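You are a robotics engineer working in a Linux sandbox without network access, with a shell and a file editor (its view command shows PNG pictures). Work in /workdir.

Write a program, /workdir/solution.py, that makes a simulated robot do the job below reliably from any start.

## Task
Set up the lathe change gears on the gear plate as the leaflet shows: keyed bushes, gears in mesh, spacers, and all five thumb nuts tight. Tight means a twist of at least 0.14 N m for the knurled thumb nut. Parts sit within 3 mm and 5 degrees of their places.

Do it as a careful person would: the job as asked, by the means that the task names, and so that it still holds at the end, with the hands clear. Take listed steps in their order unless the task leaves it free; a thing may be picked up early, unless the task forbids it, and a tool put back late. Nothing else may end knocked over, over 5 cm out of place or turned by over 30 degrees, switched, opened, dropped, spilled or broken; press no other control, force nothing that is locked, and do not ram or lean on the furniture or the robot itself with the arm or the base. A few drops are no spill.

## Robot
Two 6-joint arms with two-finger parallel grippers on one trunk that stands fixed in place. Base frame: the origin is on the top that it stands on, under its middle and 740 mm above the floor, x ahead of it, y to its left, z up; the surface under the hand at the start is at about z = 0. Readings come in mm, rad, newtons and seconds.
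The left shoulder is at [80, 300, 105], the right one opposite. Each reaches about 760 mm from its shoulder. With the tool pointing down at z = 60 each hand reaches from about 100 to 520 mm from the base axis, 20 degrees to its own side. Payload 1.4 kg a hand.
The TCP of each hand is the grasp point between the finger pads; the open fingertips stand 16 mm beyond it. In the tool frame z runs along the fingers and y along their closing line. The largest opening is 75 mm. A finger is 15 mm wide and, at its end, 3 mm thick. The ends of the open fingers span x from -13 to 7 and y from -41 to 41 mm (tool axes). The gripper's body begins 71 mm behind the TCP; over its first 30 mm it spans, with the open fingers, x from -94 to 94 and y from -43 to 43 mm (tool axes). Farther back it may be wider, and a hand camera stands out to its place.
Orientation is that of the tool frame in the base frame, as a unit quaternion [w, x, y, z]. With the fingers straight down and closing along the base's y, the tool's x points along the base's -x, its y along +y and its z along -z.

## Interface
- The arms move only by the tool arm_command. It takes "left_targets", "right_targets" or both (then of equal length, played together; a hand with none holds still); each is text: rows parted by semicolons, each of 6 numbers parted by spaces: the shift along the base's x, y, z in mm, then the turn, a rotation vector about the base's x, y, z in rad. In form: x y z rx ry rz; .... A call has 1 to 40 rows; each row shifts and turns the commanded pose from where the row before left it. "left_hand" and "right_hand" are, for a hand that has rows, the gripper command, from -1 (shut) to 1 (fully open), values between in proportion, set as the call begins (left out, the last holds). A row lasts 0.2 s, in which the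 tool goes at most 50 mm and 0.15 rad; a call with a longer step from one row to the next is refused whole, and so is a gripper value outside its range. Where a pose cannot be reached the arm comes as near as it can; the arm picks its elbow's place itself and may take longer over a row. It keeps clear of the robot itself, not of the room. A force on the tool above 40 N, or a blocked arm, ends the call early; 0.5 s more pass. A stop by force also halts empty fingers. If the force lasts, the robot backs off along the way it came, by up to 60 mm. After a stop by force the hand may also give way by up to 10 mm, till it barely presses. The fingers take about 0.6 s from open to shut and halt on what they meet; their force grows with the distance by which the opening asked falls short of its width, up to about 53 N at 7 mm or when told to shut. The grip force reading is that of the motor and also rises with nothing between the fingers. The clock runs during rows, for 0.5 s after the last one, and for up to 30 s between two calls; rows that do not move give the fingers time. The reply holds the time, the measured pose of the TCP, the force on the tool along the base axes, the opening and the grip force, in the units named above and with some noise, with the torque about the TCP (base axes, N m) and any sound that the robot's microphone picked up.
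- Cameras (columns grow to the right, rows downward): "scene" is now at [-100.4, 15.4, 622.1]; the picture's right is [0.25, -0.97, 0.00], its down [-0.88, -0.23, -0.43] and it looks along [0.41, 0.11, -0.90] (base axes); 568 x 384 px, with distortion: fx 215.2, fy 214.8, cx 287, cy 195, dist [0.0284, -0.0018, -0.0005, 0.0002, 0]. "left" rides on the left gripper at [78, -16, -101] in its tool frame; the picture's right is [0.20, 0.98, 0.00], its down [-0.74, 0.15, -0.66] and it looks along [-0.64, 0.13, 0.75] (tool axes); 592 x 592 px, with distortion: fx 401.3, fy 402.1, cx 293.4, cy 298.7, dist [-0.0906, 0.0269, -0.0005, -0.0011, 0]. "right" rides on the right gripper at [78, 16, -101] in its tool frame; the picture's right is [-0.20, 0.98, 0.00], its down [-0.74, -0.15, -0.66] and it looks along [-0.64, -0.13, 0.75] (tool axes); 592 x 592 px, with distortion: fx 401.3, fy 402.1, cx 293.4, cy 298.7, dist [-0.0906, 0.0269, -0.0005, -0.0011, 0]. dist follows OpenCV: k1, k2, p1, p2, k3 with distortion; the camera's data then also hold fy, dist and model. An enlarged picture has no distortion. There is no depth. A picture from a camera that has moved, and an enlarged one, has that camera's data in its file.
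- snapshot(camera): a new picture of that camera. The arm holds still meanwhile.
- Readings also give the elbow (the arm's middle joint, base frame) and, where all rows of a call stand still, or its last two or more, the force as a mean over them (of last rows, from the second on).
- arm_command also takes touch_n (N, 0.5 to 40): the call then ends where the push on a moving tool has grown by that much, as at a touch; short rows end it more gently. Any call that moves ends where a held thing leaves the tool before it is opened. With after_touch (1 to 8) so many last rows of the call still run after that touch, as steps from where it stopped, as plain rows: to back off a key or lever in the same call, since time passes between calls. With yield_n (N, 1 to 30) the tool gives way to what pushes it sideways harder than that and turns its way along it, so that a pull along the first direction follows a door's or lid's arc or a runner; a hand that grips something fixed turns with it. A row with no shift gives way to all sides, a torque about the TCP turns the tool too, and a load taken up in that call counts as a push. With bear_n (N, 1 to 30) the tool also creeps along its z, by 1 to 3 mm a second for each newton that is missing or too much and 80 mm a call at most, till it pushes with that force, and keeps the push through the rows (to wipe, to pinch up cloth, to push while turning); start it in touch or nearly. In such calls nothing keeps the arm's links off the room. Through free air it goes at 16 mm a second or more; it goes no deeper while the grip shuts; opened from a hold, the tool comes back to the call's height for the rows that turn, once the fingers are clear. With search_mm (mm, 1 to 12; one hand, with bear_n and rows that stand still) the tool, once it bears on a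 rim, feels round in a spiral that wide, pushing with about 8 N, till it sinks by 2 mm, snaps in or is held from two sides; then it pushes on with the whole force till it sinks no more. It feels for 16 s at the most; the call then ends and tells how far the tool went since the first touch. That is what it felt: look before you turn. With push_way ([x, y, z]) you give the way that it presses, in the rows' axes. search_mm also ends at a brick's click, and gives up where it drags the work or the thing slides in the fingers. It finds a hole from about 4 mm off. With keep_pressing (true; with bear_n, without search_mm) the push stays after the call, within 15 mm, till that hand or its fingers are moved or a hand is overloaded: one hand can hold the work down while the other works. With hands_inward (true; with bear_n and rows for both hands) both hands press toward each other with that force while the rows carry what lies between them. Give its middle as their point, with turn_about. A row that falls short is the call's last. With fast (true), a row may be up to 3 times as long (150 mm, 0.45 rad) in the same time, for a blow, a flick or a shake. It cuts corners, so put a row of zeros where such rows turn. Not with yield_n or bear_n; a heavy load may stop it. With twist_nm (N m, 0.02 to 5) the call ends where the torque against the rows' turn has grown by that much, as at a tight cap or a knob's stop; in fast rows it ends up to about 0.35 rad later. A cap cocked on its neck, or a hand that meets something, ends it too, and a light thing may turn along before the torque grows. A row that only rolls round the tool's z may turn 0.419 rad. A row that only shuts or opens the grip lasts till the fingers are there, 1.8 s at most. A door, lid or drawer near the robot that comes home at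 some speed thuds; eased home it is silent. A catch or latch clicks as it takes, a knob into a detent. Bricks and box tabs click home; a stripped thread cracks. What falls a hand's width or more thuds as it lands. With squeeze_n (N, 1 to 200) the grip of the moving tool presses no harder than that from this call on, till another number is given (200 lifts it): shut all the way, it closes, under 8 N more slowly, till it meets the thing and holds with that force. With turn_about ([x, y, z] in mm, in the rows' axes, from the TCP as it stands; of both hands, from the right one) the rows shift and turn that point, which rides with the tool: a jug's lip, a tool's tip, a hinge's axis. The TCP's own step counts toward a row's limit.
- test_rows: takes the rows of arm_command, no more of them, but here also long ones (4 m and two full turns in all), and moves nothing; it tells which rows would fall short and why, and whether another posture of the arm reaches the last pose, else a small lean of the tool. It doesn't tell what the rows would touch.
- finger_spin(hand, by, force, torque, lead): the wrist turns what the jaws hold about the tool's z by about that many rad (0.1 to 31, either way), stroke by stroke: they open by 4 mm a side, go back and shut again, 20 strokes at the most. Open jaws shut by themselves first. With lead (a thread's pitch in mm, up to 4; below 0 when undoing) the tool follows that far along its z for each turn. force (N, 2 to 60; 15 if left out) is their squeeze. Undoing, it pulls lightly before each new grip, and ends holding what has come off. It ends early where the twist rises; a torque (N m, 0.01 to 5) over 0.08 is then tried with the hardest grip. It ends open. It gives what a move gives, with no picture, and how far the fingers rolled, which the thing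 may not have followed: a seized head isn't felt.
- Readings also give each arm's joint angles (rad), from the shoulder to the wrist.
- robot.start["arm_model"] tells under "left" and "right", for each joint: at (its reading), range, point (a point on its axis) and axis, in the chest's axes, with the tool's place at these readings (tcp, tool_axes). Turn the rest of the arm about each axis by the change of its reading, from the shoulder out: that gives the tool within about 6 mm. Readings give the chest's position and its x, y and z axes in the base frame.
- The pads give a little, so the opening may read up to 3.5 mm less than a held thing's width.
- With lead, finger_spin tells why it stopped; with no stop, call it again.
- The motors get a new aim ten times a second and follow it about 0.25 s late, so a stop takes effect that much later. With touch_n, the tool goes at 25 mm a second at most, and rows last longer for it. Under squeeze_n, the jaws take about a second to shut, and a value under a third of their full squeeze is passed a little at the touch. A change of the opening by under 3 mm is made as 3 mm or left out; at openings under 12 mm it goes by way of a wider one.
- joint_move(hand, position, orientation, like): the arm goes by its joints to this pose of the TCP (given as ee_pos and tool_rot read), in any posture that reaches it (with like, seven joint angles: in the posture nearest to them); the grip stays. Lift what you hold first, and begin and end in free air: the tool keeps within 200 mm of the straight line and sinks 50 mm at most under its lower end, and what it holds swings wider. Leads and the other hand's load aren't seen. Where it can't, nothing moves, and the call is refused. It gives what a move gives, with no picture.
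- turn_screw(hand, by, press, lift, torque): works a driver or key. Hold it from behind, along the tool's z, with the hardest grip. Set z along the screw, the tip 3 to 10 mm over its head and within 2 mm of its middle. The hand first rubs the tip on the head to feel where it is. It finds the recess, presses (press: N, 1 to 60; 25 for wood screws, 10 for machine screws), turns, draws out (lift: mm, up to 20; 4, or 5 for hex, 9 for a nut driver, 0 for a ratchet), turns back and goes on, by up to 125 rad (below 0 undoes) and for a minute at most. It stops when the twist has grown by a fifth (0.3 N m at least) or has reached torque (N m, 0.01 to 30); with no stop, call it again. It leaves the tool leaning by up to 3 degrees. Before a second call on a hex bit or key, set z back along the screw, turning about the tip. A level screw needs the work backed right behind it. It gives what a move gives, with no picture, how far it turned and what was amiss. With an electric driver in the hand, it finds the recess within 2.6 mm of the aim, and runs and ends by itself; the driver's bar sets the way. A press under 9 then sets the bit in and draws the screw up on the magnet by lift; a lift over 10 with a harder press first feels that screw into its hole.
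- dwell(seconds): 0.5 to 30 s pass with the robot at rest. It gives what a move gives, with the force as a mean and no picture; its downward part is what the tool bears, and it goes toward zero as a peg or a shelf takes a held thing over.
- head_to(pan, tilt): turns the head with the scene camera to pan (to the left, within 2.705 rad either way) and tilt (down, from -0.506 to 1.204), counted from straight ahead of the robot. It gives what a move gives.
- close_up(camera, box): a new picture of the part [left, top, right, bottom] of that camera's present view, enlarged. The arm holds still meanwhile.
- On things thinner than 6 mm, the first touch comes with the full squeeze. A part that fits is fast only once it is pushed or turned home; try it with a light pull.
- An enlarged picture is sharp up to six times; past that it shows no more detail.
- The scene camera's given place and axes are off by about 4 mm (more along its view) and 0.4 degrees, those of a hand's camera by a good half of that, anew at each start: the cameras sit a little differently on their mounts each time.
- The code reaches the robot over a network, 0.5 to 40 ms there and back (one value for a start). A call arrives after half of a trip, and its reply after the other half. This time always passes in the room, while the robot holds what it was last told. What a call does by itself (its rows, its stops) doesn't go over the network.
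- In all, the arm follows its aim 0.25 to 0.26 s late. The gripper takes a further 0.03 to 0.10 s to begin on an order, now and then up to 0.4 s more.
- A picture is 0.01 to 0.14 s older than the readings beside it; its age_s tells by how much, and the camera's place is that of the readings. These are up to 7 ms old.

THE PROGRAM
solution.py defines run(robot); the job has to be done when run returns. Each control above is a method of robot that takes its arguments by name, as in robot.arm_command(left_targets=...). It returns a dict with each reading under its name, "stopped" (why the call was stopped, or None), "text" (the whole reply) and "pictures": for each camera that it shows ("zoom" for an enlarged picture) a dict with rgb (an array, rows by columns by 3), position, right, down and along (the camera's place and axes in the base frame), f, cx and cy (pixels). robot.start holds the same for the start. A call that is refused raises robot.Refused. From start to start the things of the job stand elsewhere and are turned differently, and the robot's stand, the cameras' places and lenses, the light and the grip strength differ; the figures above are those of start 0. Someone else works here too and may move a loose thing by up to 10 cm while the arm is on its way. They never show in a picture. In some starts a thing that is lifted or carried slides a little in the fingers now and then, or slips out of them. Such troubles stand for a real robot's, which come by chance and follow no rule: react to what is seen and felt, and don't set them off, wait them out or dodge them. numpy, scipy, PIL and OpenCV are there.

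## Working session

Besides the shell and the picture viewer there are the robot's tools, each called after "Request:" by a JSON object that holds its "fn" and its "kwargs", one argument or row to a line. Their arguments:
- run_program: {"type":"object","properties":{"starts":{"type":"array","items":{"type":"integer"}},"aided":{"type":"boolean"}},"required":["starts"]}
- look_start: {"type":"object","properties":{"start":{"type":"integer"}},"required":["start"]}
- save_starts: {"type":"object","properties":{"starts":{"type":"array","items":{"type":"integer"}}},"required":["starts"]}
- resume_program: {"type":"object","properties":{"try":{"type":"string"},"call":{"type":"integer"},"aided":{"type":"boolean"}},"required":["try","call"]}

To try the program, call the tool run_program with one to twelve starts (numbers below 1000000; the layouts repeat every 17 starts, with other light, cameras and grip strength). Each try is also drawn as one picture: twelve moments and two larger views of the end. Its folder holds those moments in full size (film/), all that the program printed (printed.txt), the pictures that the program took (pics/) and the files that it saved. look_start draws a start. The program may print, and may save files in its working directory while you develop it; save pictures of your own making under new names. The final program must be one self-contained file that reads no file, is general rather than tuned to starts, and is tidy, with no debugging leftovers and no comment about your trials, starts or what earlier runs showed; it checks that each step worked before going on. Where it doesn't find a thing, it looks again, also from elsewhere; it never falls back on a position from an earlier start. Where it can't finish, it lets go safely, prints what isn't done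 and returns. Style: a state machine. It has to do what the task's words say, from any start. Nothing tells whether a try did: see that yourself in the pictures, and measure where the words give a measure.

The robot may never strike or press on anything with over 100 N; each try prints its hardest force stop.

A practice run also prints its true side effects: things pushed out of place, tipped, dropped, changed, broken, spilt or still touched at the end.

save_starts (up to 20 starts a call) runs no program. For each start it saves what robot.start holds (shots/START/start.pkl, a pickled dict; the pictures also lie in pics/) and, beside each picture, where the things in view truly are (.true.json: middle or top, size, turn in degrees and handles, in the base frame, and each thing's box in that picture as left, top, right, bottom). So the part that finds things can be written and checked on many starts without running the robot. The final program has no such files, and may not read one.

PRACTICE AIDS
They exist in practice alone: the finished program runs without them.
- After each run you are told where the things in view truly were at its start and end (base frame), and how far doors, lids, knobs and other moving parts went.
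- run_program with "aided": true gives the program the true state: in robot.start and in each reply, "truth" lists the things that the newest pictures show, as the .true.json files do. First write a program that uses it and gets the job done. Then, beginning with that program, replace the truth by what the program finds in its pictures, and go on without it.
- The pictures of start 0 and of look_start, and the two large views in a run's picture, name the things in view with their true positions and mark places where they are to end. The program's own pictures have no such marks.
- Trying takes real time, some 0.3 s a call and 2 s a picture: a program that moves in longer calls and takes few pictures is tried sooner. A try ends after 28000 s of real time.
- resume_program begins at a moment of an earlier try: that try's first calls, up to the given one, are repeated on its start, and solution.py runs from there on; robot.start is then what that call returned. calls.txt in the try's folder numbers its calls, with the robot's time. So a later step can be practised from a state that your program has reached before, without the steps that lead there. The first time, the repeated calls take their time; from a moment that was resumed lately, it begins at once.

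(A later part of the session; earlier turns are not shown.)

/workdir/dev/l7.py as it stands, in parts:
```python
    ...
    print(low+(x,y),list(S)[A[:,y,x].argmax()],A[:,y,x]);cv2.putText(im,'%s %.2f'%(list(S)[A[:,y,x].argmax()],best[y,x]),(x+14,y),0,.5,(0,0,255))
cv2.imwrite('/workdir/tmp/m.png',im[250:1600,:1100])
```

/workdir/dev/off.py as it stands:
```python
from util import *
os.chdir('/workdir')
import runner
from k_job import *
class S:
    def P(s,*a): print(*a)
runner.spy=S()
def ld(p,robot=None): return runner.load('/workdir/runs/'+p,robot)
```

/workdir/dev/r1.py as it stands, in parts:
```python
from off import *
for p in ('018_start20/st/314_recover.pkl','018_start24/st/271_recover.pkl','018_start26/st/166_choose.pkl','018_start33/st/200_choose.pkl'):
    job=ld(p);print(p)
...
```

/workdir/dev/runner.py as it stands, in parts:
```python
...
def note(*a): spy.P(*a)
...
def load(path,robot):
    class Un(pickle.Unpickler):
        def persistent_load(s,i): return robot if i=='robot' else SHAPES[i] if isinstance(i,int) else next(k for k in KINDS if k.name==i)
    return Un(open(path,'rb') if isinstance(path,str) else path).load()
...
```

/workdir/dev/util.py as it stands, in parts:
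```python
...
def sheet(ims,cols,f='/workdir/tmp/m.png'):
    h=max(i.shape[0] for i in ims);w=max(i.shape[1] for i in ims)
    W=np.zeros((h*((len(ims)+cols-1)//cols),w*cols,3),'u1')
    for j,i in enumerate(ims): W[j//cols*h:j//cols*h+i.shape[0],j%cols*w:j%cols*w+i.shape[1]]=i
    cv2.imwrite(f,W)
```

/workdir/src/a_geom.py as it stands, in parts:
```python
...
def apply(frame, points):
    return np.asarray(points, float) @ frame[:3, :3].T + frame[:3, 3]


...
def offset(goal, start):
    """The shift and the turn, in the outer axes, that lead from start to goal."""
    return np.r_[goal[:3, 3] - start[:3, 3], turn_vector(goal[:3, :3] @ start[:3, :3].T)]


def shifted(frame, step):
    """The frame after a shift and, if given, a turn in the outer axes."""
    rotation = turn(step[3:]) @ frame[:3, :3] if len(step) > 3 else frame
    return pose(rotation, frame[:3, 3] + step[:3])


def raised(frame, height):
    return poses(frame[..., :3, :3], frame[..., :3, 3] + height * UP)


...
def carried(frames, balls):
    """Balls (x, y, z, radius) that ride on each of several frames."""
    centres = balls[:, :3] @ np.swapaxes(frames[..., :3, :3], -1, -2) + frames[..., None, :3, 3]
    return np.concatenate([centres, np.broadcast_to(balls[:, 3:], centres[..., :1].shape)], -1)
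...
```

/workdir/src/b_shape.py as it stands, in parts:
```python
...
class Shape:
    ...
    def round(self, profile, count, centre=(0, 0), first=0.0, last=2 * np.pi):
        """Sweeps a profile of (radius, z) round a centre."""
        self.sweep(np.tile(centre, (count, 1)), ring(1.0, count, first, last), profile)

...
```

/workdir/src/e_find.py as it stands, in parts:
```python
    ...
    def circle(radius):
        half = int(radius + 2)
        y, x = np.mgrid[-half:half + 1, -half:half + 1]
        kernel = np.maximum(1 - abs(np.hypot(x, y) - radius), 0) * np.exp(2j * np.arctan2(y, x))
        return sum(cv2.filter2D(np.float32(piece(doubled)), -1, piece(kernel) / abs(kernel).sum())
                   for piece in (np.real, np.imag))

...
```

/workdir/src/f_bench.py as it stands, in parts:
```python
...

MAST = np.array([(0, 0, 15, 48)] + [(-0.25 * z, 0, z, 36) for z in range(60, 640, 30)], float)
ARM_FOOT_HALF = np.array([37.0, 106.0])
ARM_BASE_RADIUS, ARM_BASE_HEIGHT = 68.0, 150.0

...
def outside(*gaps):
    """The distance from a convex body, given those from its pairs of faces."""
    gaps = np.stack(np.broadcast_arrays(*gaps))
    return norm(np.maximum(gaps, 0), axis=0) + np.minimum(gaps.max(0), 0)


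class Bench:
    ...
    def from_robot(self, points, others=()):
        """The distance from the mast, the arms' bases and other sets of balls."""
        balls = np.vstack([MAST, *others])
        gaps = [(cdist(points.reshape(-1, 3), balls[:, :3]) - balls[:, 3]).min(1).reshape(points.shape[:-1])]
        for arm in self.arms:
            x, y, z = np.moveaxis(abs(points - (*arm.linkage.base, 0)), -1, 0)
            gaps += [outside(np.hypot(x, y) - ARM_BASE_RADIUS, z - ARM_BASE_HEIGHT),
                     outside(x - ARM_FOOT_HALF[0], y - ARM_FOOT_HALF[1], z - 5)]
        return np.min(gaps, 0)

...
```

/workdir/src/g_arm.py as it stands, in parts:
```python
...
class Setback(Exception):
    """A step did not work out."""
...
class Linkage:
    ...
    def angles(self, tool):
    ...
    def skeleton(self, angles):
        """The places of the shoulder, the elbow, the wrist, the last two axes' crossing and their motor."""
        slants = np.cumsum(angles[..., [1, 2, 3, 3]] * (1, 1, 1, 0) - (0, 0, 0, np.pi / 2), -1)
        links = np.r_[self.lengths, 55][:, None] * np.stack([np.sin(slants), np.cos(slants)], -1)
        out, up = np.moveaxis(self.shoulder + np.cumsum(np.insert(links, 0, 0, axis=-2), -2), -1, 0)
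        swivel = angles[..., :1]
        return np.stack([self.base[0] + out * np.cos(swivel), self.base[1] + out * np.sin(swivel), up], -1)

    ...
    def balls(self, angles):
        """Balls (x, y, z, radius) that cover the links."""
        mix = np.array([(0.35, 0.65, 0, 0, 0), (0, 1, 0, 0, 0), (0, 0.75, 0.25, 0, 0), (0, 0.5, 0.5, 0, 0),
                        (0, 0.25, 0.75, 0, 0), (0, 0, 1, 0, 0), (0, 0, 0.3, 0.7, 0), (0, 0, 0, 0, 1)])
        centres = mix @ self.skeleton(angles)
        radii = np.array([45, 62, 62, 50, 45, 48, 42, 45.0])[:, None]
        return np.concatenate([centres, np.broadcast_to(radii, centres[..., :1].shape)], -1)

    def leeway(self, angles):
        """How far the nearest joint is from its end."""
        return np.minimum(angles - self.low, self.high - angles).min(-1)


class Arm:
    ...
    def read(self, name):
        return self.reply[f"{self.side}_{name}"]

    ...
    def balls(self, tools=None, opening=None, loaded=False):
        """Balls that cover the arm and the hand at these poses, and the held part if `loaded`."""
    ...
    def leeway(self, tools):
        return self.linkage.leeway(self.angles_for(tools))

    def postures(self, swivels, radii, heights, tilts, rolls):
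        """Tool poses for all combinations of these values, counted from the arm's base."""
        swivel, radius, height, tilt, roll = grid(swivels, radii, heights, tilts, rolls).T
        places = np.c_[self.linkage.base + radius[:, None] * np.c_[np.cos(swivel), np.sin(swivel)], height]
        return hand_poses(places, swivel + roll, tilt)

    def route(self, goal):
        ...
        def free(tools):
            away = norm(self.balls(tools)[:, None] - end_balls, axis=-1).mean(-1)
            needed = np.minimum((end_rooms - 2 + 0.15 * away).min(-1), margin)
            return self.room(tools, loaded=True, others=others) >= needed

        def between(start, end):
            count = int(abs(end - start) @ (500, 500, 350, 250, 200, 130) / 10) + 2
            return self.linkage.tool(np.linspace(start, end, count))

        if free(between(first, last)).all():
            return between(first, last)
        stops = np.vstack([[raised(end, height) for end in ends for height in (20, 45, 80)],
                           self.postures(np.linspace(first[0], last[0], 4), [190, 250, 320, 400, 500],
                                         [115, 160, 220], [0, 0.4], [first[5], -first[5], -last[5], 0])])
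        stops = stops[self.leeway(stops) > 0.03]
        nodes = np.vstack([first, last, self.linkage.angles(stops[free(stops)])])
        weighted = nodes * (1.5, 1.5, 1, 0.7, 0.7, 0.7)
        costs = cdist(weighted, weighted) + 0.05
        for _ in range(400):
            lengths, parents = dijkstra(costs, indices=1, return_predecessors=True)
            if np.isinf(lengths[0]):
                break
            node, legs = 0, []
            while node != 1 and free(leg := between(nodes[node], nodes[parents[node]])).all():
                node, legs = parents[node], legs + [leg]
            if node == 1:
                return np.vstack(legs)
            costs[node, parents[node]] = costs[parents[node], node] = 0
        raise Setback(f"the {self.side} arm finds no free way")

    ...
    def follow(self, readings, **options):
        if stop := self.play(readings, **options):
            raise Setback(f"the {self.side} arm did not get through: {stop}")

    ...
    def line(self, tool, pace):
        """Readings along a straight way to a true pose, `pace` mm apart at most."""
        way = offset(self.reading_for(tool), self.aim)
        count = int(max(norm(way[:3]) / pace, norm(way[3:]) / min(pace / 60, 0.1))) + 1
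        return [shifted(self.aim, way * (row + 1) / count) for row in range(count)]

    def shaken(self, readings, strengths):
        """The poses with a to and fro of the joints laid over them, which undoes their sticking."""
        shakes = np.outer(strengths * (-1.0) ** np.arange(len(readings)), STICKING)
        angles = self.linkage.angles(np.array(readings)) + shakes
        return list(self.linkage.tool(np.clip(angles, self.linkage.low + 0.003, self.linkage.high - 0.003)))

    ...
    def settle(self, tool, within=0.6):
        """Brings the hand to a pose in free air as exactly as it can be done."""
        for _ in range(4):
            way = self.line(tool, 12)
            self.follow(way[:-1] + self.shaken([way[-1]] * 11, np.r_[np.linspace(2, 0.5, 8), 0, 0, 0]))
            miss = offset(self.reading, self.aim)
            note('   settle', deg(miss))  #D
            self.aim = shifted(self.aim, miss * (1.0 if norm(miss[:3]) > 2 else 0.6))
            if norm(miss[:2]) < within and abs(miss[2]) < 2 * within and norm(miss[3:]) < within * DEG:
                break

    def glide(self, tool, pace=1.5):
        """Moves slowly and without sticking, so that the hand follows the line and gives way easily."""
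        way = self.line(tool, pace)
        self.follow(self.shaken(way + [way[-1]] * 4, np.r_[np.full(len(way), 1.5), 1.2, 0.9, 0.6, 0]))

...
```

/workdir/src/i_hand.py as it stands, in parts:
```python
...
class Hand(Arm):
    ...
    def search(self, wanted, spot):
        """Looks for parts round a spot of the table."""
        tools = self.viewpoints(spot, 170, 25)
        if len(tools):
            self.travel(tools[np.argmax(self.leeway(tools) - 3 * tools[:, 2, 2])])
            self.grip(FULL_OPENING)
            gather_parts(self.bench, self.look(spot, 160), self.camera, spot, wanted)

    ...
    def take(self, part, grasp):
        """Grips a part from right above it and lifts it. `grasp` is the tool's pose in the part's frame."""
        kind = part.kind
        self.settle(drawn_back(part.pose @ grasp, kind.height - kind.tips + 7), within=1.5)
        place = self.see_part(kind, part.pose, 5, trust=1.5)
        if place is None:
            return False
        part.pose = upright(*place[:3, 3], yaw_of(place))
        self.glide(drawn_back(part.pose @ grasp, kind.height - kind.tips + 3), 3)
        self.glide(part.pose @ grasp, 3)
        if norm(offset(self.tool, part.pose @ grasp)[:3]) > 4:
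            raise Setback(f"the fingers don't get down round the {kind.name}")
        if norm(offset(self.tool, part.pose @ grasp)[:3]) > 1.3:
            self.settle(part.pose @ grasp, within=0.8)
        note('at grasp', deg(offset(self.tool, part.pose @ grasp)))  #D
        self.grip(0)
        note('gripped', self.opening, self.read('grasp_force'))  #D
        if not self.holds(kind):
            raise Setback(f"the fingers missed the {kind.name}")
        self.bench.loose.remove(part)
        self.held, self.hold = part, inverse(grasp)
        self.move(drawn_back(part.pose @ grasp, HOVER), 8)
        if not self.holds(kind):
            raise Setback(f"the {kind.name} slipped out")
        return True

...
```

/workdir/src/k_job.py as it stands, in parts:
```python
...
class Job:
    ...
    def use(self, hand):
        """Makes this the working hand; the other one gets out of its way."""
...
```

```bash
cd /workdir && cat > dev/q1.py <<'E'
from off import *
import re,collections
from scipy.optimize import differential_evolution
O=pickle.load(open('runs/020_start2/out.pkl','rb'))
job=ld('018_start20/st/314_recover.pkl');h=job.hands[0]
C=collections.Counter((o[0],re.sub(r'[-\d.]+','#',o[3])[:230]) for o in O)
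for k,v in sorted(C.items()): print(v,k)
E
cd dev && python3 q1.py | sed 's/left hand would fall short: row # (row #://' | cut -c1-230
```

```text
144 ('arm', 'every row is in reach')
1 ('arm', ' joint # at its end (# is at the shoulder); short by # mm and # rad; another posture of the arm reaches the last pose)')
5 ('arm', " the arm would meet the robot's body; short by # mm and # rad; no clear posture reaches the last pose from here; it does with the tool turned by [#, #, #] rad about the base axes)")
148 ('mast', 'every row is in reach')
1 ('mast', " the arm can't take that pose from this posture; short by # mm and # rad; no clear posture reaches the last pose from here; it does with the tool turned by [#, #, #] rad about the base axes")
21 ('mast', " the arm would meet the robot's body; short by # mm and # rad; another posture of the arm reaches the last pose)")
9 ('mast', " the arm would meet the robot's body; short by # mm and # rad; no clear posture reaches the last pose from here)")
21 ('mast', " the arm would meet the robot's body; short by # mm and # rad; no clear posture reaches the last pose from here; it does with the tool turned by [#, #, #] rad about the base axes)")
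88 ('other', 'every row is in reach')
2 ('other', " the arm would meet the robot's body; short by # mm and # rad; another posture of the arm reaches the last pose)")
6 ('other', " the arm would meet the robot's body; short by # mm and # rad; no clear posture reaches the last pose from here)")
4 ('other', " the arm would meet the robot's body; short by # mm and # rad; no clear posture reaches the last pose from here; it does with the tool turned by [#, #, #] rad about the base axes)")
151 ('own', 'every row is in reach')
1 ('own', ' joint # at its end (# is at the shoulder); short by # mm and # rad; another posture of the arm reaches the last pose)')
11 ('own', " the arm would meet the robot's body; short by # mm and # rad; another posture of the arm reaches the last pose)")
26 ('own', " the arm would meet the robot's body; short by # mm and # rad; no clear posture reaches the last pose from here)")
31 ('own', " the arm would meet the robot's body; short by # mm and # rad; no clear posture reaches the last pose from here; it does with the tool turned by [#, #, #] rad about the base axes)")
```

```bash
cd /workdir && cat > dev/q1.py <<'E'
from off import *
import re,collections
from scipy.optimize import differential_evolution
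O=pickle.load(open('runs/020_start2/out.pkl','rb'))
job=ld('018_start20/st/314_recover.pkl');h=job.hands[0]
for tag in ('own','mast','arm','other'):
    Q=[o for o in O if o[0]==tag and ('body' in o[3] or 'every' in o[3]) and 'another posture' not in o[3]]
    T=np.array([o[1] for o in Q]);bad=np.array(['body' in o[3] for o in Q])
    B=h.balls(T,40);g=job.bench.from_robot(B[...,:3])-B[...,3]
    print(tag,'bad rooms',np.sort(g.min(1)[bad]).round()[-14:],'good',np.sort(g.min(1)[~bad]).round()[:14])
    # axis balls
    def gap(p):
        pts=carried(T,np.array([(0,0,z,0) for z in np.linspace(p[0],p[1],6)]))[...,:3]
        return job.bench.from_robot(pts).min(1)
    def loss(p):
        x=gap(p)-p[2];return np.log1p(np.exp(np.where(bad,x,-x)/2)).sum()
    r=differential_evolution(loss,[(-200,20),(-200,20),(0,120)],seed=0,maxiter=60);x=gap(r.x)
    print('  ',r.x,r.fun,'bad',np.sort(x[bad]).round()[-10:],'good',np.sort(x[~bad]).round()[:10])
E
cd dev && python3 q1.py
```

```text
own bad rooms [12. 12. 13. 13. 13. 14. 16. 17. 17. 18. 20. 21. 23. 25.] good [-3. -3. -3. -2. -2. -1. -1. -1. -1. -0. -0. -0.  1.  2.]
   [-46.21 -19.94  48.8 ] 161.95784034785646 bad [59. 61. 61. 61. 61. 63. 67. 68. 70. 73.] good [35. 35. 37. 38. 39. 40. 41. 44. 44. 45.]
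mast bad rooms [ 2.  2.  3.  4.  5.  5.  5.  6.  8.  8.  8. 15. 19. 44.] good [1. 1. 2. 2. 3. 4. 4. 5. 6. 6. 6. 7. 7. 7.]
   [-200.    -59.45   63.94] 116.88520916538617 bad [71. 71. 75. 77. 78. 81. 82. 84. 87. 87.] good [44. 54. 55. 55. 59. 60. 62. 62. 63. 63.]
arm bad rooms [ 2.  4.  4.  5. 18.] good [-5.  2.  5.  6.  7.  8. 11. 11. 12. 14. 15. 15. 15. 17.]
   [-154.75 -154.75   84.27] 8.079749358405582 bad [60. 62. 77. 84. 92.] good [ 78.  86.  87.  90.  98.  98.  99. 102. 103. 105.]
other bad rooms [-4. -4. -4. -3. -2. -1.  1.  1.  4. 12.] good [-4. -2. -1. -1.  1.  2.  3.  4.  5.  5.  6.  7.  7.  7.]
   [-24.19 -20.28  51.3 ] 23.208935936100364 bad [30. 40. 41. 43. 47. 47. 50. 50. 65. 74.] good [49. 51. 51. 52. 53. 54. 57. 60. 60. 63.]
```

```bash
cd /workdir && cat > dev/q1.py <<'E'
from off import *
import re,collections
O=pickle.load(open('runs/020_start2/out.pkl','rb'))
job=ld('018_start20/st/314_recover.pkl');h=job.hands[0]
for tag in ('own','mast','arm','other'):
    Q=[o for o in O if o[0]==tag and ('body' in o[3] or 'every' in o[3]) and 'another posture' not in o[3]]
    T=np.array([o[1] for o in Q]);bad=np.array(['body' in o[3] for o in Q])
    B=h.balls(T,40);g=job.bench.from_robot(B[...,:3])-B[...,3]
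    print(tag)
    for k in np.argsort(-g.min(1)):
        if bad[k] and g[k].min()>7.5: print(' %.0f ball %d r%.0f'%(g[k].min(),g[k].argmin(),norm(T[k,:2,3]-h.linkage.base)),T[k,:3,3].round(),h.linkage.angles(T[k]),B[k,g[k].argmin(),2].round(),re.search(r'by ([\d.]+) mm',Q[k][3])[1])
E
cd dev && python3 q1.py | sed 's/  */ /g'
```

```text
own
 25 ball 58 r166 [ 95. 138. 18.] [-1.83 -0.32 2.34 1.21 0.71 -1.7 ] 167.0 4.0
 23 ball 14 r162 [138. 158. 18.] [-1.51 -0.44 2.4 1.17 0.16 1.63] 32.0 9.0
 21 ball 24 r154 [ 87. 148. 18.] [-1.43 -0.44 2.34 1.15 0.28 -1.23] 9.0 5.0
 20 ball 24 r145 [ 49. 156. 18.] [-1.56 -0.41 2.33 1.12 0.1 -0.71] 9.0 10.0
 18 ball 57 r157 [ 30. 146. 18.] [-1.15 -0.59 2.51 1.11 -0.81 1.44] 186.0 37.0
 17 ball 11 r155 [126. 160. 18.] [-1.59 -0.4 2.38 1.19 0.16 1.45] 21.0 7.0
 17 ball 6 r148 [ 28. 156. 18.] [-1.41 -0.64 2.47 1.12 -0.56 1.24] 14.0 40.0
 16 ball 18 r126 [ 33. 177. 63.] [-2.38 -0.31 2.19 1.47 0.23 0.83] 113.0 46.0
 14 ball 8 r149 [126. 167. 18.] [-1.42 -0.46 2.37 1.23 0.01 1.55] 16.0 7.0
 13 ball 18 r130 [ 64. 170. 63.] [-1.69 -0.56 2.22 1.43 -0.13 1.19] 119.0 19.0
 13 ball 20 r169 [129. 146. 18.] [-1.86 -0.27 2.42 1.1 0.45 1.33] 34.0 9.0
 13 ball 17 r148 [ 88. 155. 18.] [-2.16 0.25 2.18 1.3 0.51 0.64] 13.0 59.0
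 12 ball 19 r138 [ 44. 163. 63.] [-2.02 -0.56 2.24 1.47 0.01 1.58] 118.0 13.0
 12 ball 19 r146 [162. 196. 63.] [-1.73 -0.3 2.33 1.41 0.53 1.02] 84.0 8.0
 12 ball 43 r143 [ 75. 158. 18.] [-0.91 -0.59 2.48 1.21 -0.71 1.51] 82.0 28.0
 10 ball 21 r104 [ 61. 196. 63.] [-1. 0.2 2.03 1.63 -0.27 -0.29] 55.0 38.0
 10 ball 39 r111 [ 44. 191. 63.] [-0.86 0.07 2.17 1.56 -0.41 -0.46] 97.0 53.0
 9 ball 3 r138 [101. 168. 18.] [-1.23 -0.56 2.39 1.16 -0.25 1.07] 8.0 14.0
 8 ball 3 r145 [103. 162. 18.] [-1.7 -0.29 2.31 1.2 0.14 1.05] 9.0 4.0
 8 ball 40 r144 [190. 361. 18.] [ 1.28 -0.35 2.47 1.17 -0.43 -1.2 ] 49.0 113.0
mast
 44 ball 48 r252 [131. 58. 20.] [-1.31 -0.36 2.37 0.54 0.07 -0.08] 61.0 5.0
 19 ball 14 r158 [ 45. 142. 20.] [-2.28 -0.4 2.42 1.16 0.31 1.43] 29.0 89.0
 15 ball 57 r217 [107. 88. 65.] [-2.05 -0.59 2.56 0.91 0.72 1.96] 177.0 53.0
 8 ball 41 r174 [ 71. 127. 20.] [-0.67 -0.32 2.53 1.02 -0.6 -1.41] 21.0 7.0
 8 ball 12 r329 [ 75. -28. 20.] [-1.52 0.32 1.62 1.06 0.03 -0.16] 39.0 9.0
 8 ball 17 r209 [54. 91. 20.] [-1.5 0.16 1.89 1.25 -0.04 -0.3 ] 47.0 11.0
arm
 18 ball 48 r554 [ 224. -229. 20.] [-1.36 1.04 0.47 1.3 0.5 -0.95] 61.0 9.0
other
 12 ball 1 r458 [ 37. -158. 20.] [-1.3 0.78 1.24 1.12 -0.76 -1.58] 10.0 5.0
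```

```bash
cd /workdir && cat > dev/q1.py <<'E'
from off import *
import re,collections
from scipy.optimize import differential_evolution
O=pickle.load(open('runs/020_start2/out.pkl','rb'))
job=ld('018_start20/st/314_recover.pkl');h=job.hands[0]
Q=[o for o in O if ('body' in o[3] or 'every' in o[3]) and o[0] in('own','mast')]
T=np.array([o[1] for o in Q]);bad=np.array(['body' in o[3] for o in Q])
B=h.balls(T,40)
mast=(cdist(B[...,:3].reshape(-1,3),MAST[:,:3])-MAST[:,3]).min(1).reshape(len(T),-1)-B[...,3]
ok=(mast.min(1)>12)&((B[...,2]-B[...,3])[:,42:].min(1)>3)
T,bad,B=T[ok],bad[ok],B[ok];A=h.linkage.angles(T);print(len(T),bad.sum())
import matplotlib;matplotlib.use('Agg');import matplotlib.pyplot as P
f,a=P.subplots(1,3,figsize=(15,5));c=np.where(bad,'r','g')
r=norm(T[:,:2,3]-h.linkage.base,axis=1)
a[0].scatter(A[:,2],A[:,3],c=c,s=12)
def rad(p): return norm(carried(T,np.array([(*p,0)]))[:,0,:2]-h.linkage.base,axis=1)
a[1].scatter(A[:,5],rad((0,0,-75)),c=c,s=12)
a[2].scatter((job.bench.from_robot(B[...,:3])-B[...,3]).min(1),rad((0,0,-75)),c=c,s=12)
P.tight_layout();P.savefig('tmp/m.png',dpi=70)
E
cd dev && python3 q1.py
```

```text
341 80Traceback (most recent call last):
  File "/workdir/dev/q1.py", line 12, in <module>
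    import matplotlib;matplotlib.use('Agg');import matplotlib.pyplot as P
    ^^^^^^^^^^^^^^^^^
ModuleNotFoundError: No module named 'matplotlib'
```

View /workdir/tmp/m.png

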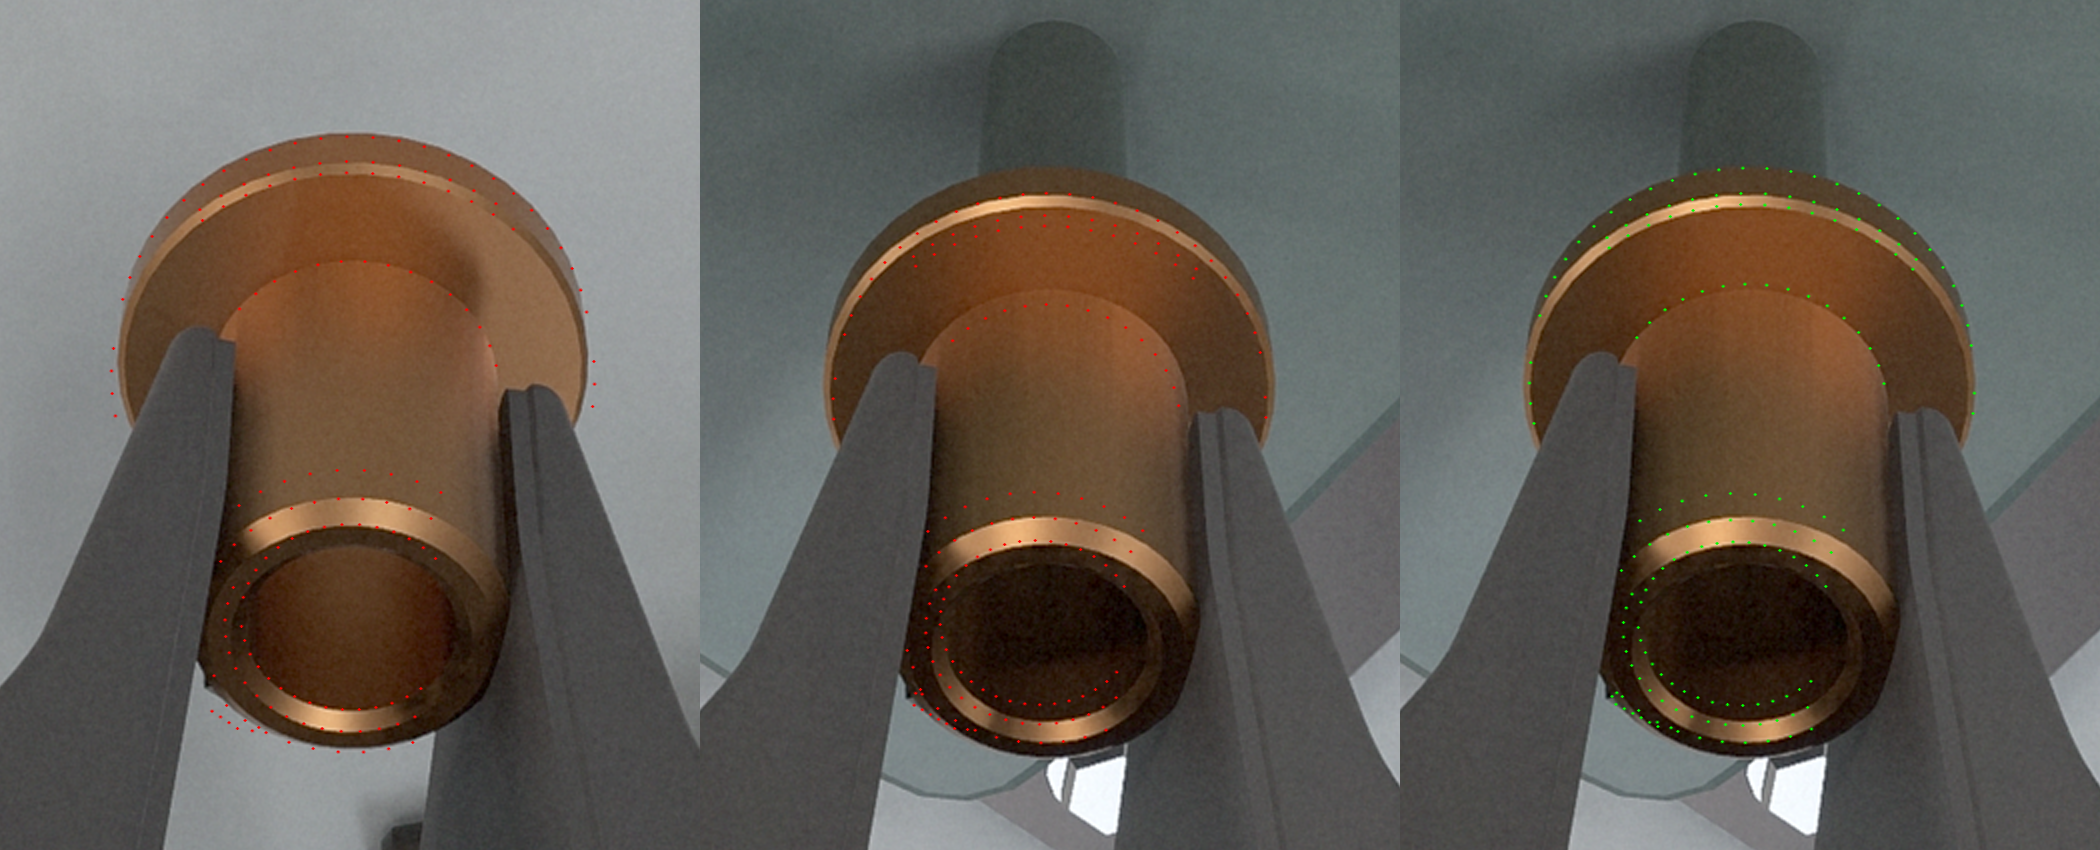

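```bash
cd /workdir && python3 - <<'E'
s=open('dev/q1.py').read().split('import matplotlib')[0]
s+='''
SK=h.linkage.skeleton(A)
def seg(P,a,b):
    d=(b-a)[:,None];t=np.clip(((P-a[:,None])*d).sum(-1)/(d*d).sum(-1),0,1);return norm(P-a[:,None]-t[...,None]*d,axis=-1)
def rep(n,x):
    th=np.sort(x);e=[((x>t)&bad).sum()+((x<=t)&~bad).sum() for t in th];k=np.argmin(e)
    print(n,'errors',e[k],'at %.2f'%th[k],'bad top',np.sort(x[bad])[-6:],'goods lost',(x[~bad]<np.sort(x[bad])[-2]).sum())
H=B[:,:51]
room=(job.bench.from_robot(B[...,:3])-B[...,3]).min(1)
up=(seg(H[...,:3],SK[:,0],SK[:,1])-H[...,3]).min(1)
sh=(norm(H[...,:3]-SK[:,None,0],axis=-1)-H[...,3]).min(1)
rep('room',room);rep('upper',up);rep('shoulder',sh);rep('e+w',-A[:,2]-A[:,3]);rep('w',-A[:,3]-1.5*A[:,2])
for z in (15,0,-40,-75,-110,-150):
    p=carried(T,np.array([(0,0,z,0)]))[...,:3]
    rep('axis%d'%z,norm(p[:,0,:2]-h.linkage.base,axis=1))
def gap(p):
    pts=carried(T,np.array([(p[3],0,z,0) for z in np.linspace(p[0],p[1],8)]))[...,:3]
    a=np.r_[h.linkage.base,0]+0*SK[:,0]
    return np.minimum(seg(pts,a,a+UP*p[4]),norm(pts-SK[:,None,0],axis=-1)-p[5]).min(1)
def loss(p):
    x=gap(p)-p[2];return np.minimum(np.log1p(np.exp(np.where(bad,x,-x)/2)),3).sum()
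r=differential_evolution(loss,[(-200,20),(-200,20),(60,220),(-60,30),(0,200),(-60,60)],seed=0,maxiter=80);print(r.x);rep('fit',gap(r.x))
'''
open('dev/q1.py','w').write(s)
E
cd dev && python3 q1.py
```

```text
341 80
room errors 62 at -2.03 bad top [32.87 36.17 40.1  43.68 53.08 59.59] goods lost 237
upper errors 78 at 51.14 bad top [112.65 115.5  116.22 119.91 130.22 131.13] goods lost 170
shoulder errors 71 at 63.06 bad top [119.91 124.13 130.22 136.68 147.4  155.91] goods lost 177
e+w errors 76 at -3.71 bad top [-3.37 -3.34 -3.31 -3.29 -3.21 -2.91] goods lost 176
w errors 72 at -4.81 bad top [-4.39 -4.34 -4.34 -4.29 -4.1  -4.06] goods lost 191
axis15 errors 76 at 122.10 bad top [197.73 209.18 225.79 230.09 236.81 260.59] goods lost 179
axis0 errors 71 at 130.22 bad top [201.87 205.25 217.11 227.36 229.34 252.25] goods lost 175
axis-40 errors 71 at 123.55 bad top [197.45 199.7  210.57 219.44 220.37 230.01] goods lost 170
axis-75 errors 71 at 130.62 bad top [197.42 198.6  210.56 211.41 214.63 235.56] goods lost 171
axis-110 errors 74 at 130.51 bad top [191.86 197.53 204.5  209.27 224.3  252.24] goods lost 182
axis-150 errors 76 at 107.22 bad top [197.8  198.7  203.64 212.43 240.22 271.84] goods lost 192
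[-164.27   -8.44  139.2   -47.76   75.95  -17.39]
fit errors 64 at 132.08 bad top [200.51 203.71 209.79 212.09 213.9  236.51] goods lost 167
```

```bash
cd /workdir/dev && sed -i "s/and o\[0\] in('own','mast')/and o[0] in('own','mast') and 'another posture' not in o[3]/" q1.py && python3 q1.py
```

```text
318 57
room errors 39 at -2.03 bad top [19.39 19.99 21.5  22.68 25.11 43.68] goods lost 117
upper errors 56 at 34.65 bad top [ 84.52  87.78  88.34  92.7   94.68 100.52] goods lost 127
shoulder errors 53 at 61.39 bad top [ 84.52  87.78  88.34  92.7   94.68 100.52] goods lost 114
e+w errors 53 at -3.71 bad top [-3.47 -3.47 -3.46 -3.46 -3.45 -2.91] goods lost 116
w errors 50 at -4.81 bad top [-4.63 -4.61 -4.56 -4.5  -4.47 -4.1 ] goods lost 128
axis15 errors 55 at 107.54 bad top [168.43 169.66 172.19 179.45 225.79 260.59] goods lost 171
axis0 errors 51 at 130.22 bad top [163.28 165.97 169.   173.74 217.11 252.25] goods lost 166
axis-40 errors 52 at 116.42 bad top [158.72 158.84 159.78 161.51 194.73 230.01] goods lost 158
axis-75 errors 52 at 130.62 bad top [153.33 155.73 156.31 156.41 176.33 210.56] goods lost 143
axis-110 errors 53 at 103.28 bad top [156.07 159.45 160.15 160.31 172.51 191.14] goods lost 130
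axis-150 errors 54 at 99.39 bad top [163.12 163.8  168.97 177.77 183.97 194.64] goods lost 135
[-165.71  -10.52  142.89  -53.43    0.11  -28.04]
fit errors 39 at 146.26 bad top [166.15 170.88 171.94 174.51 183.38 229.86] goods lost 111/workdir/dev/q1.py:15: RuntimeWarning: invalid value encountered in divide
  d=(b-a)[:,None];t=np.clip(((P-a[:,None])*d).sum(-1)/(d*d).sum(-1),0,1);return norm(P-a[:,None]-t[...,None]*d,axis=-1)
```

```bash
cd /workdir/dev && cat > q2.py <<'E'
from off import *
O=pickle.load(open('runs/020_start2/out.pkl','rb'))
ims=[]
for zz,off in ((0,0),(1,0),(0,-80)):
    im=np.full((760,400,3),255,'u1');f=lambda p:(int(100+p[0]*1.0),int(480-p[1]*1.0))
    for c,r in (((60,300),68),((60,-300),68),((0,0),48)): cv2.circle(im,f(c),r,(0,0,0))
    cv2.rectangle(im,f((23,194)),f((97,406)),(0,0,0))
    for tag,T,R,t in O:
        if (T[2,3]>40)!=zz or T[2,3]>70 or 'another' in t: continue
        cv2.circle(im,f(apply(T,(0,0,off))),2,(0,0,255) if 'body' in t else (0,170,0),-1)
    ims.append(im)
sheet(ims,3)
E
python3 q2.py
```

```text
(no output)
```

View /workdir/tmp/m.png

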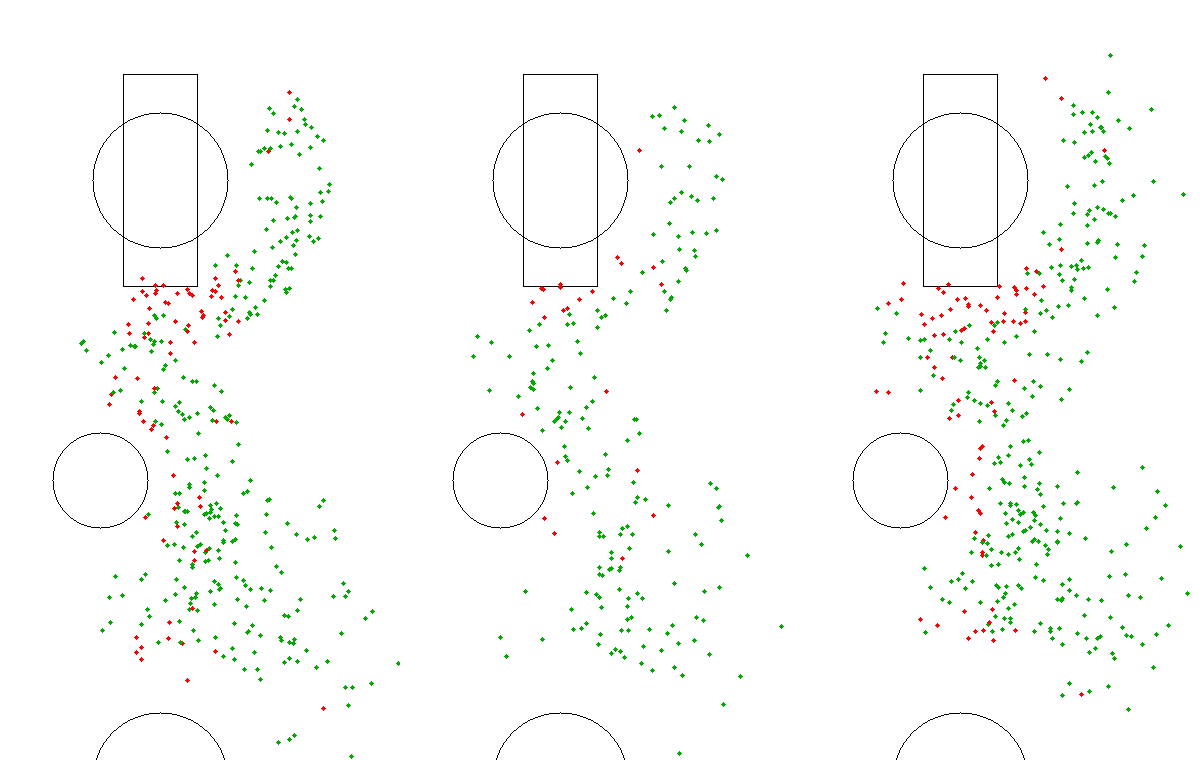

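```bash
cd /workdir && python3 - <<'E'
s=open('dev/q1.py').read().split("H=B[:,:51]")[0].replace("in('own','mast')","in('own','mast','other')").replace(">3)",">8)")
s+='''
P=B[...,:3].copy();P[...,1]=abs(P[...,1]);P=P-(60,300,0)
def gap(p):
    x,y,z=np.moveaxis(P,-1,0)
    a=outside(abs(x-p[6])-p[0],abs(y)-p[1],z-p[2])-p[3]
    b=outside(np.hypot(x,y)-p[4],z-p[5])
    return (np.minimum(a,b)-B[...,3]).min(1)
def loss(p):
    x=gap(p);return np.minimum(np.log1p(np.exp(np.where(bad,x,-x)/1.5)),5).sum()
for seed in (0,1):
    r=differential_evolution(loss,[(0,60),(0,150),(-30,100),(0,90),(20,90),(50,170),(-20,20)],seed=seed,maxiter=60);print(r.x,r.fun);rep('fit',gap(r.x))
'''
open('dev/q1.py','w').write(s)
E
cd dev && python3 q1.py
```

```text
406 65
[  8.71  73.42  40.52  38.1   63.57 149.21  -5.08] 32.46651077511477
fit errors 11 at -2.96 bad top [1.75 2.37 3.31 3.86 4.48 5.25] goods lost 26
[  8.71  73.42  40.52  38.1   63.57 149.23  -5.08] 32.46650531207626
fit errors 11 at -2.96 bad top [1.75 2.37 3.31 3.86 4.48 5.25] goods lost 26
```

```bash
cd /workdir && cat > dev/ed.py <<'E'
def sub(f,*pairs):
    p='/workdir/src/'+f;s=open(p).read()
    for a,b in zip(pairs[::2],pairs[1::2]):
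        if isinstance(a,tuple):
            assert s.count(a[0])==1,(f,a[0],s.count(a[0]));i=s.index(a[0]);j=s.index(a[1],i) if a[1] else len(s);s=s[:i]+b+s[j:]
        else:
            assert s.count(a)==1,(f,a,s.count(a));s=s.replace(a,b)
    open(p,'w').write(s)
E
cd dev && python3 - <<'E'
from ed import sub
sub('f_bench.py',
"MAST = np.array([(0, 0, 15, 48)] + [(-0.25 * z, 0, z, 36)","MAST = np.array([(0, 0, 15, 51)] + [(-0.25 * z, 0, z, 40)",
"ARM_FOOT_HALF = np.array([37.0, 106.0])\n","ARM_FOOT_CORE, ARM_FOOT_RADIUS = np.array([10.0, 74.0, 40.0]), 41.0\n",
"""            x, y, z = np.moveaxis(abs(points - (*arm.linkage.base, 0)), -1, 0)
""","""            away = abs(points - (*arm.linkage.base, 0))
""",
"""[outside(np.hypot(x, y) - ARM_BASE_RADIUS, z - ARM_BASE_HEIGHT),
                     outside(x - ARM_FOOT_HALF[0], y - ARM_FOOT_HALF[1], z - 5)]""",
"""[outside(norm(away[..., :2], axis=-1) - ARM_BASE_RADIUS, away[..., 2] - ARM_BASE_HEIGHT),
                     outside(*np.moveaxis(away - ARM_FOOT_CORE, -1, 0)) - ARM_FOOT_RADIUS]""")
sub('g_arm.py',
("        stops = np.vstack([[raised(end","        raise Setback(f\"the {self.side} arm finds no free way\")"),
'''        swivels = np.linspace(first[0], last[0], int(abs(last[0] - first[0]) / 0.3) + 2)
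        stops = np.vstack([[raised(end, height) for end in ends for height in (20, 45, 80)],
                           self.postures(swivels, [160, 200, 250, 320, 400, 500, 600], [115, 160, 220, 320],
                                         [0, 0.4, 0.9], [-1.4, 0, 1.4])])
        stops = stops[self.leeway(stops) > 0.06]
        nodes = np.vstack([first, last, self.linkage.angles(stops[free(stops)])])
        weighted = nodes * (1.5, 1.5, 1, 0.7, 0.7, 0.5)
        costs = cdist(weighted, weighted) ** 1.5 + 0.02
        for _ in range(150):
            lengths, parents = dijkstra(costs, indices=1, return_predecessors=True)
            if np.isinf(lengths[0]):
                break
            chain = [0]
            while chain[-1] != 1 and passable(nodes[chain[-1]], nodes[parents[chain[-1]]]):
                chain.append(parents[chain[-1]])
            if chain[-1] == 1:
                return short_cut(nodes[chain])
            costs[chain[-1], parents[chain[-1]]] = costs[parents[chain[-1]], chain[-1]] = 0
''',
'''        if free(between(first, last)).all():
            return between(first, last)
''','''        def passable(start, end):
            return free(between(start, end)).all()

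        def short_cut(chain):
            reached = next(k for k in range(len(chain) - 1, 0, -1) if passable(chain[0], chain[k]))
            leg = between(chain[0], chain[reached])
            return leg if reached == len(chain) - 1 else np.vstack([leg, short_cut(chain[reached:])])

        if passable(first, last):
            return between(first, last)
''',
("        for _ in range(4):\n            way = self.line(tool, 12)","    def glide"),
'''        pushed = np.zeros(6)
        for _ in range(4):
            way = self.line(tool, 12)
            self.follow(way[:-1] + self.shaken([way[-1]] * 11, np.r_[np.linspace(2, 0.5, 8), 0, 0, 0]))
            miss = offset(self.reading, self.aim)
            note('   settle', deg(miss))  #D
            if pushed.any() and pushed[:3] @ miss[:3] > 0.5 * pushed[:3] @ pushed[:3] > 20:
                self.aim = shifted(self.aim, -pushed)
                raise Setback(f"something is in the way of the {self.side} hand")
            pushed = miss * (1.0 if norm(miss[:3]) > 2 else 0.6)
            self.aim = shifted(self.aim, pushed)
            if norm(miss[:2]) < within and abs(miss[2]) < 2 * within and norm(miss[3:]) < within * DEG:
                break

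''')
sub('i_hand.py',
'''        if norm(offset(self.tool, part.pose @ grasp)[:3]) > 4:
            raise Setback(f"the fingers don't get down round the {kind.name}")
        if norm(offset(self.tool, part.pose @ grasp)[:3]) > 1.3:
            self.settle(part.pose @ grasp, within=0.8)
''','''        if norm(offset(self.tool, part.pose @ grasp)[:3]) > 1.3:
            self.settle(part.pose @ grasp, within=0.8)
        if norm(offset(self.tool, part.pose @ grasp)[:3]) > 4:
            raise Setback(f"the fingers don't get down round the {kind.name}")
''')
E
python3 - <<'E'
import pickle,json,glob
p=pickle.load(open('/workdir/tmp/parts2.pkl','rb'));print(type(p),p[:2] if isinstance(p,list) else list(p.items())[:2])
print(glob.glob('/workdir/runs/015_*'),sorted(glob.glob('/workdir/shots/*')))
t=json.load(open(glob.glob('/workdir/shots/5/pics/*scene.true.json')[0]));print(str(t)[:500])
E
grep -h -B1 -A1 "settle" ../runs/018_*/log.txt | grep settle | awk -F'[][]' '{split($4,a," "); n=sqrt(a[1]^2+a[2]^2+a[3]^2); if(n>5)print $2,$4}' | sed 's/  */ /g' | head -30
```

```text
<class 'list'> [('spacer', np.float64(1.8129657403282498), array([ 633.81763187, -237.86725795,   -2.22113894])), ('spacer', np.float64(1.7274802534810958), array([ 722.0875852 , -394.07324286,   -2.2141185 ]))]
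['/workdir/runs/015_start13', '/workdir/runs/015_start7', '/workdir/runs/015_start2', '/workdir/runs/015_start9', '/workdir/runs/015_start10', '/workdir/runs/015_start4', '/workdir/runs/015_start3', '/workdir/runs/015_start16'] ['/workdir/shots/0', '/workdir/shots/1', '/workdir/shots/10', '/workdir/shots/11', '/workdir/shots/12', '/workdir/shots/13', '/workdir/shots/14', '/workdir/shots/15', '/workdir/shots/16', '/workdir/shots/2', '/workdir/shots/3', '/workdir/shots/4', '/workdir/shots/5', '/workdir/shots/6', '/workdir/shots/7', '/workdir/shots/8', '/workdir/shots/9']
{'time_s': 0.0, 'things': [{'name': 'keyed bush', 'centre': [220.0, -189.0, 14.0], 'size': [26.0, 25.0, 27.0], 'yaw': -91.0, 'tilt': 0, 'foot_top_z': [0.0, 27.0], 'box': [389, 221, 401, 231]}, {'name': 'change gear', 'centre': [363.0, 609.0, 6.0], 'size': [48.0, 48.0, 11.0], 'yaw': 32.0, 'tilt': 0, 'foot_top_z': [0.0, 11.0], 'box': [155, 115, 167, 127]}, {'name': 'gear spacer', 'centre': [180.0, -329.0, 6.0], 'size': [27.0, 28.0, 11.0], 'yaw': -32.0, 'tilt': 0, 'foot_top_z': [0.0, 11.0], 'box': 
238 349s -1.76 -0.39 -5.49 0.11 0.52 0.09
249 370s -0.3 0.33 5.36 0.26 -0.28 -0.05
```

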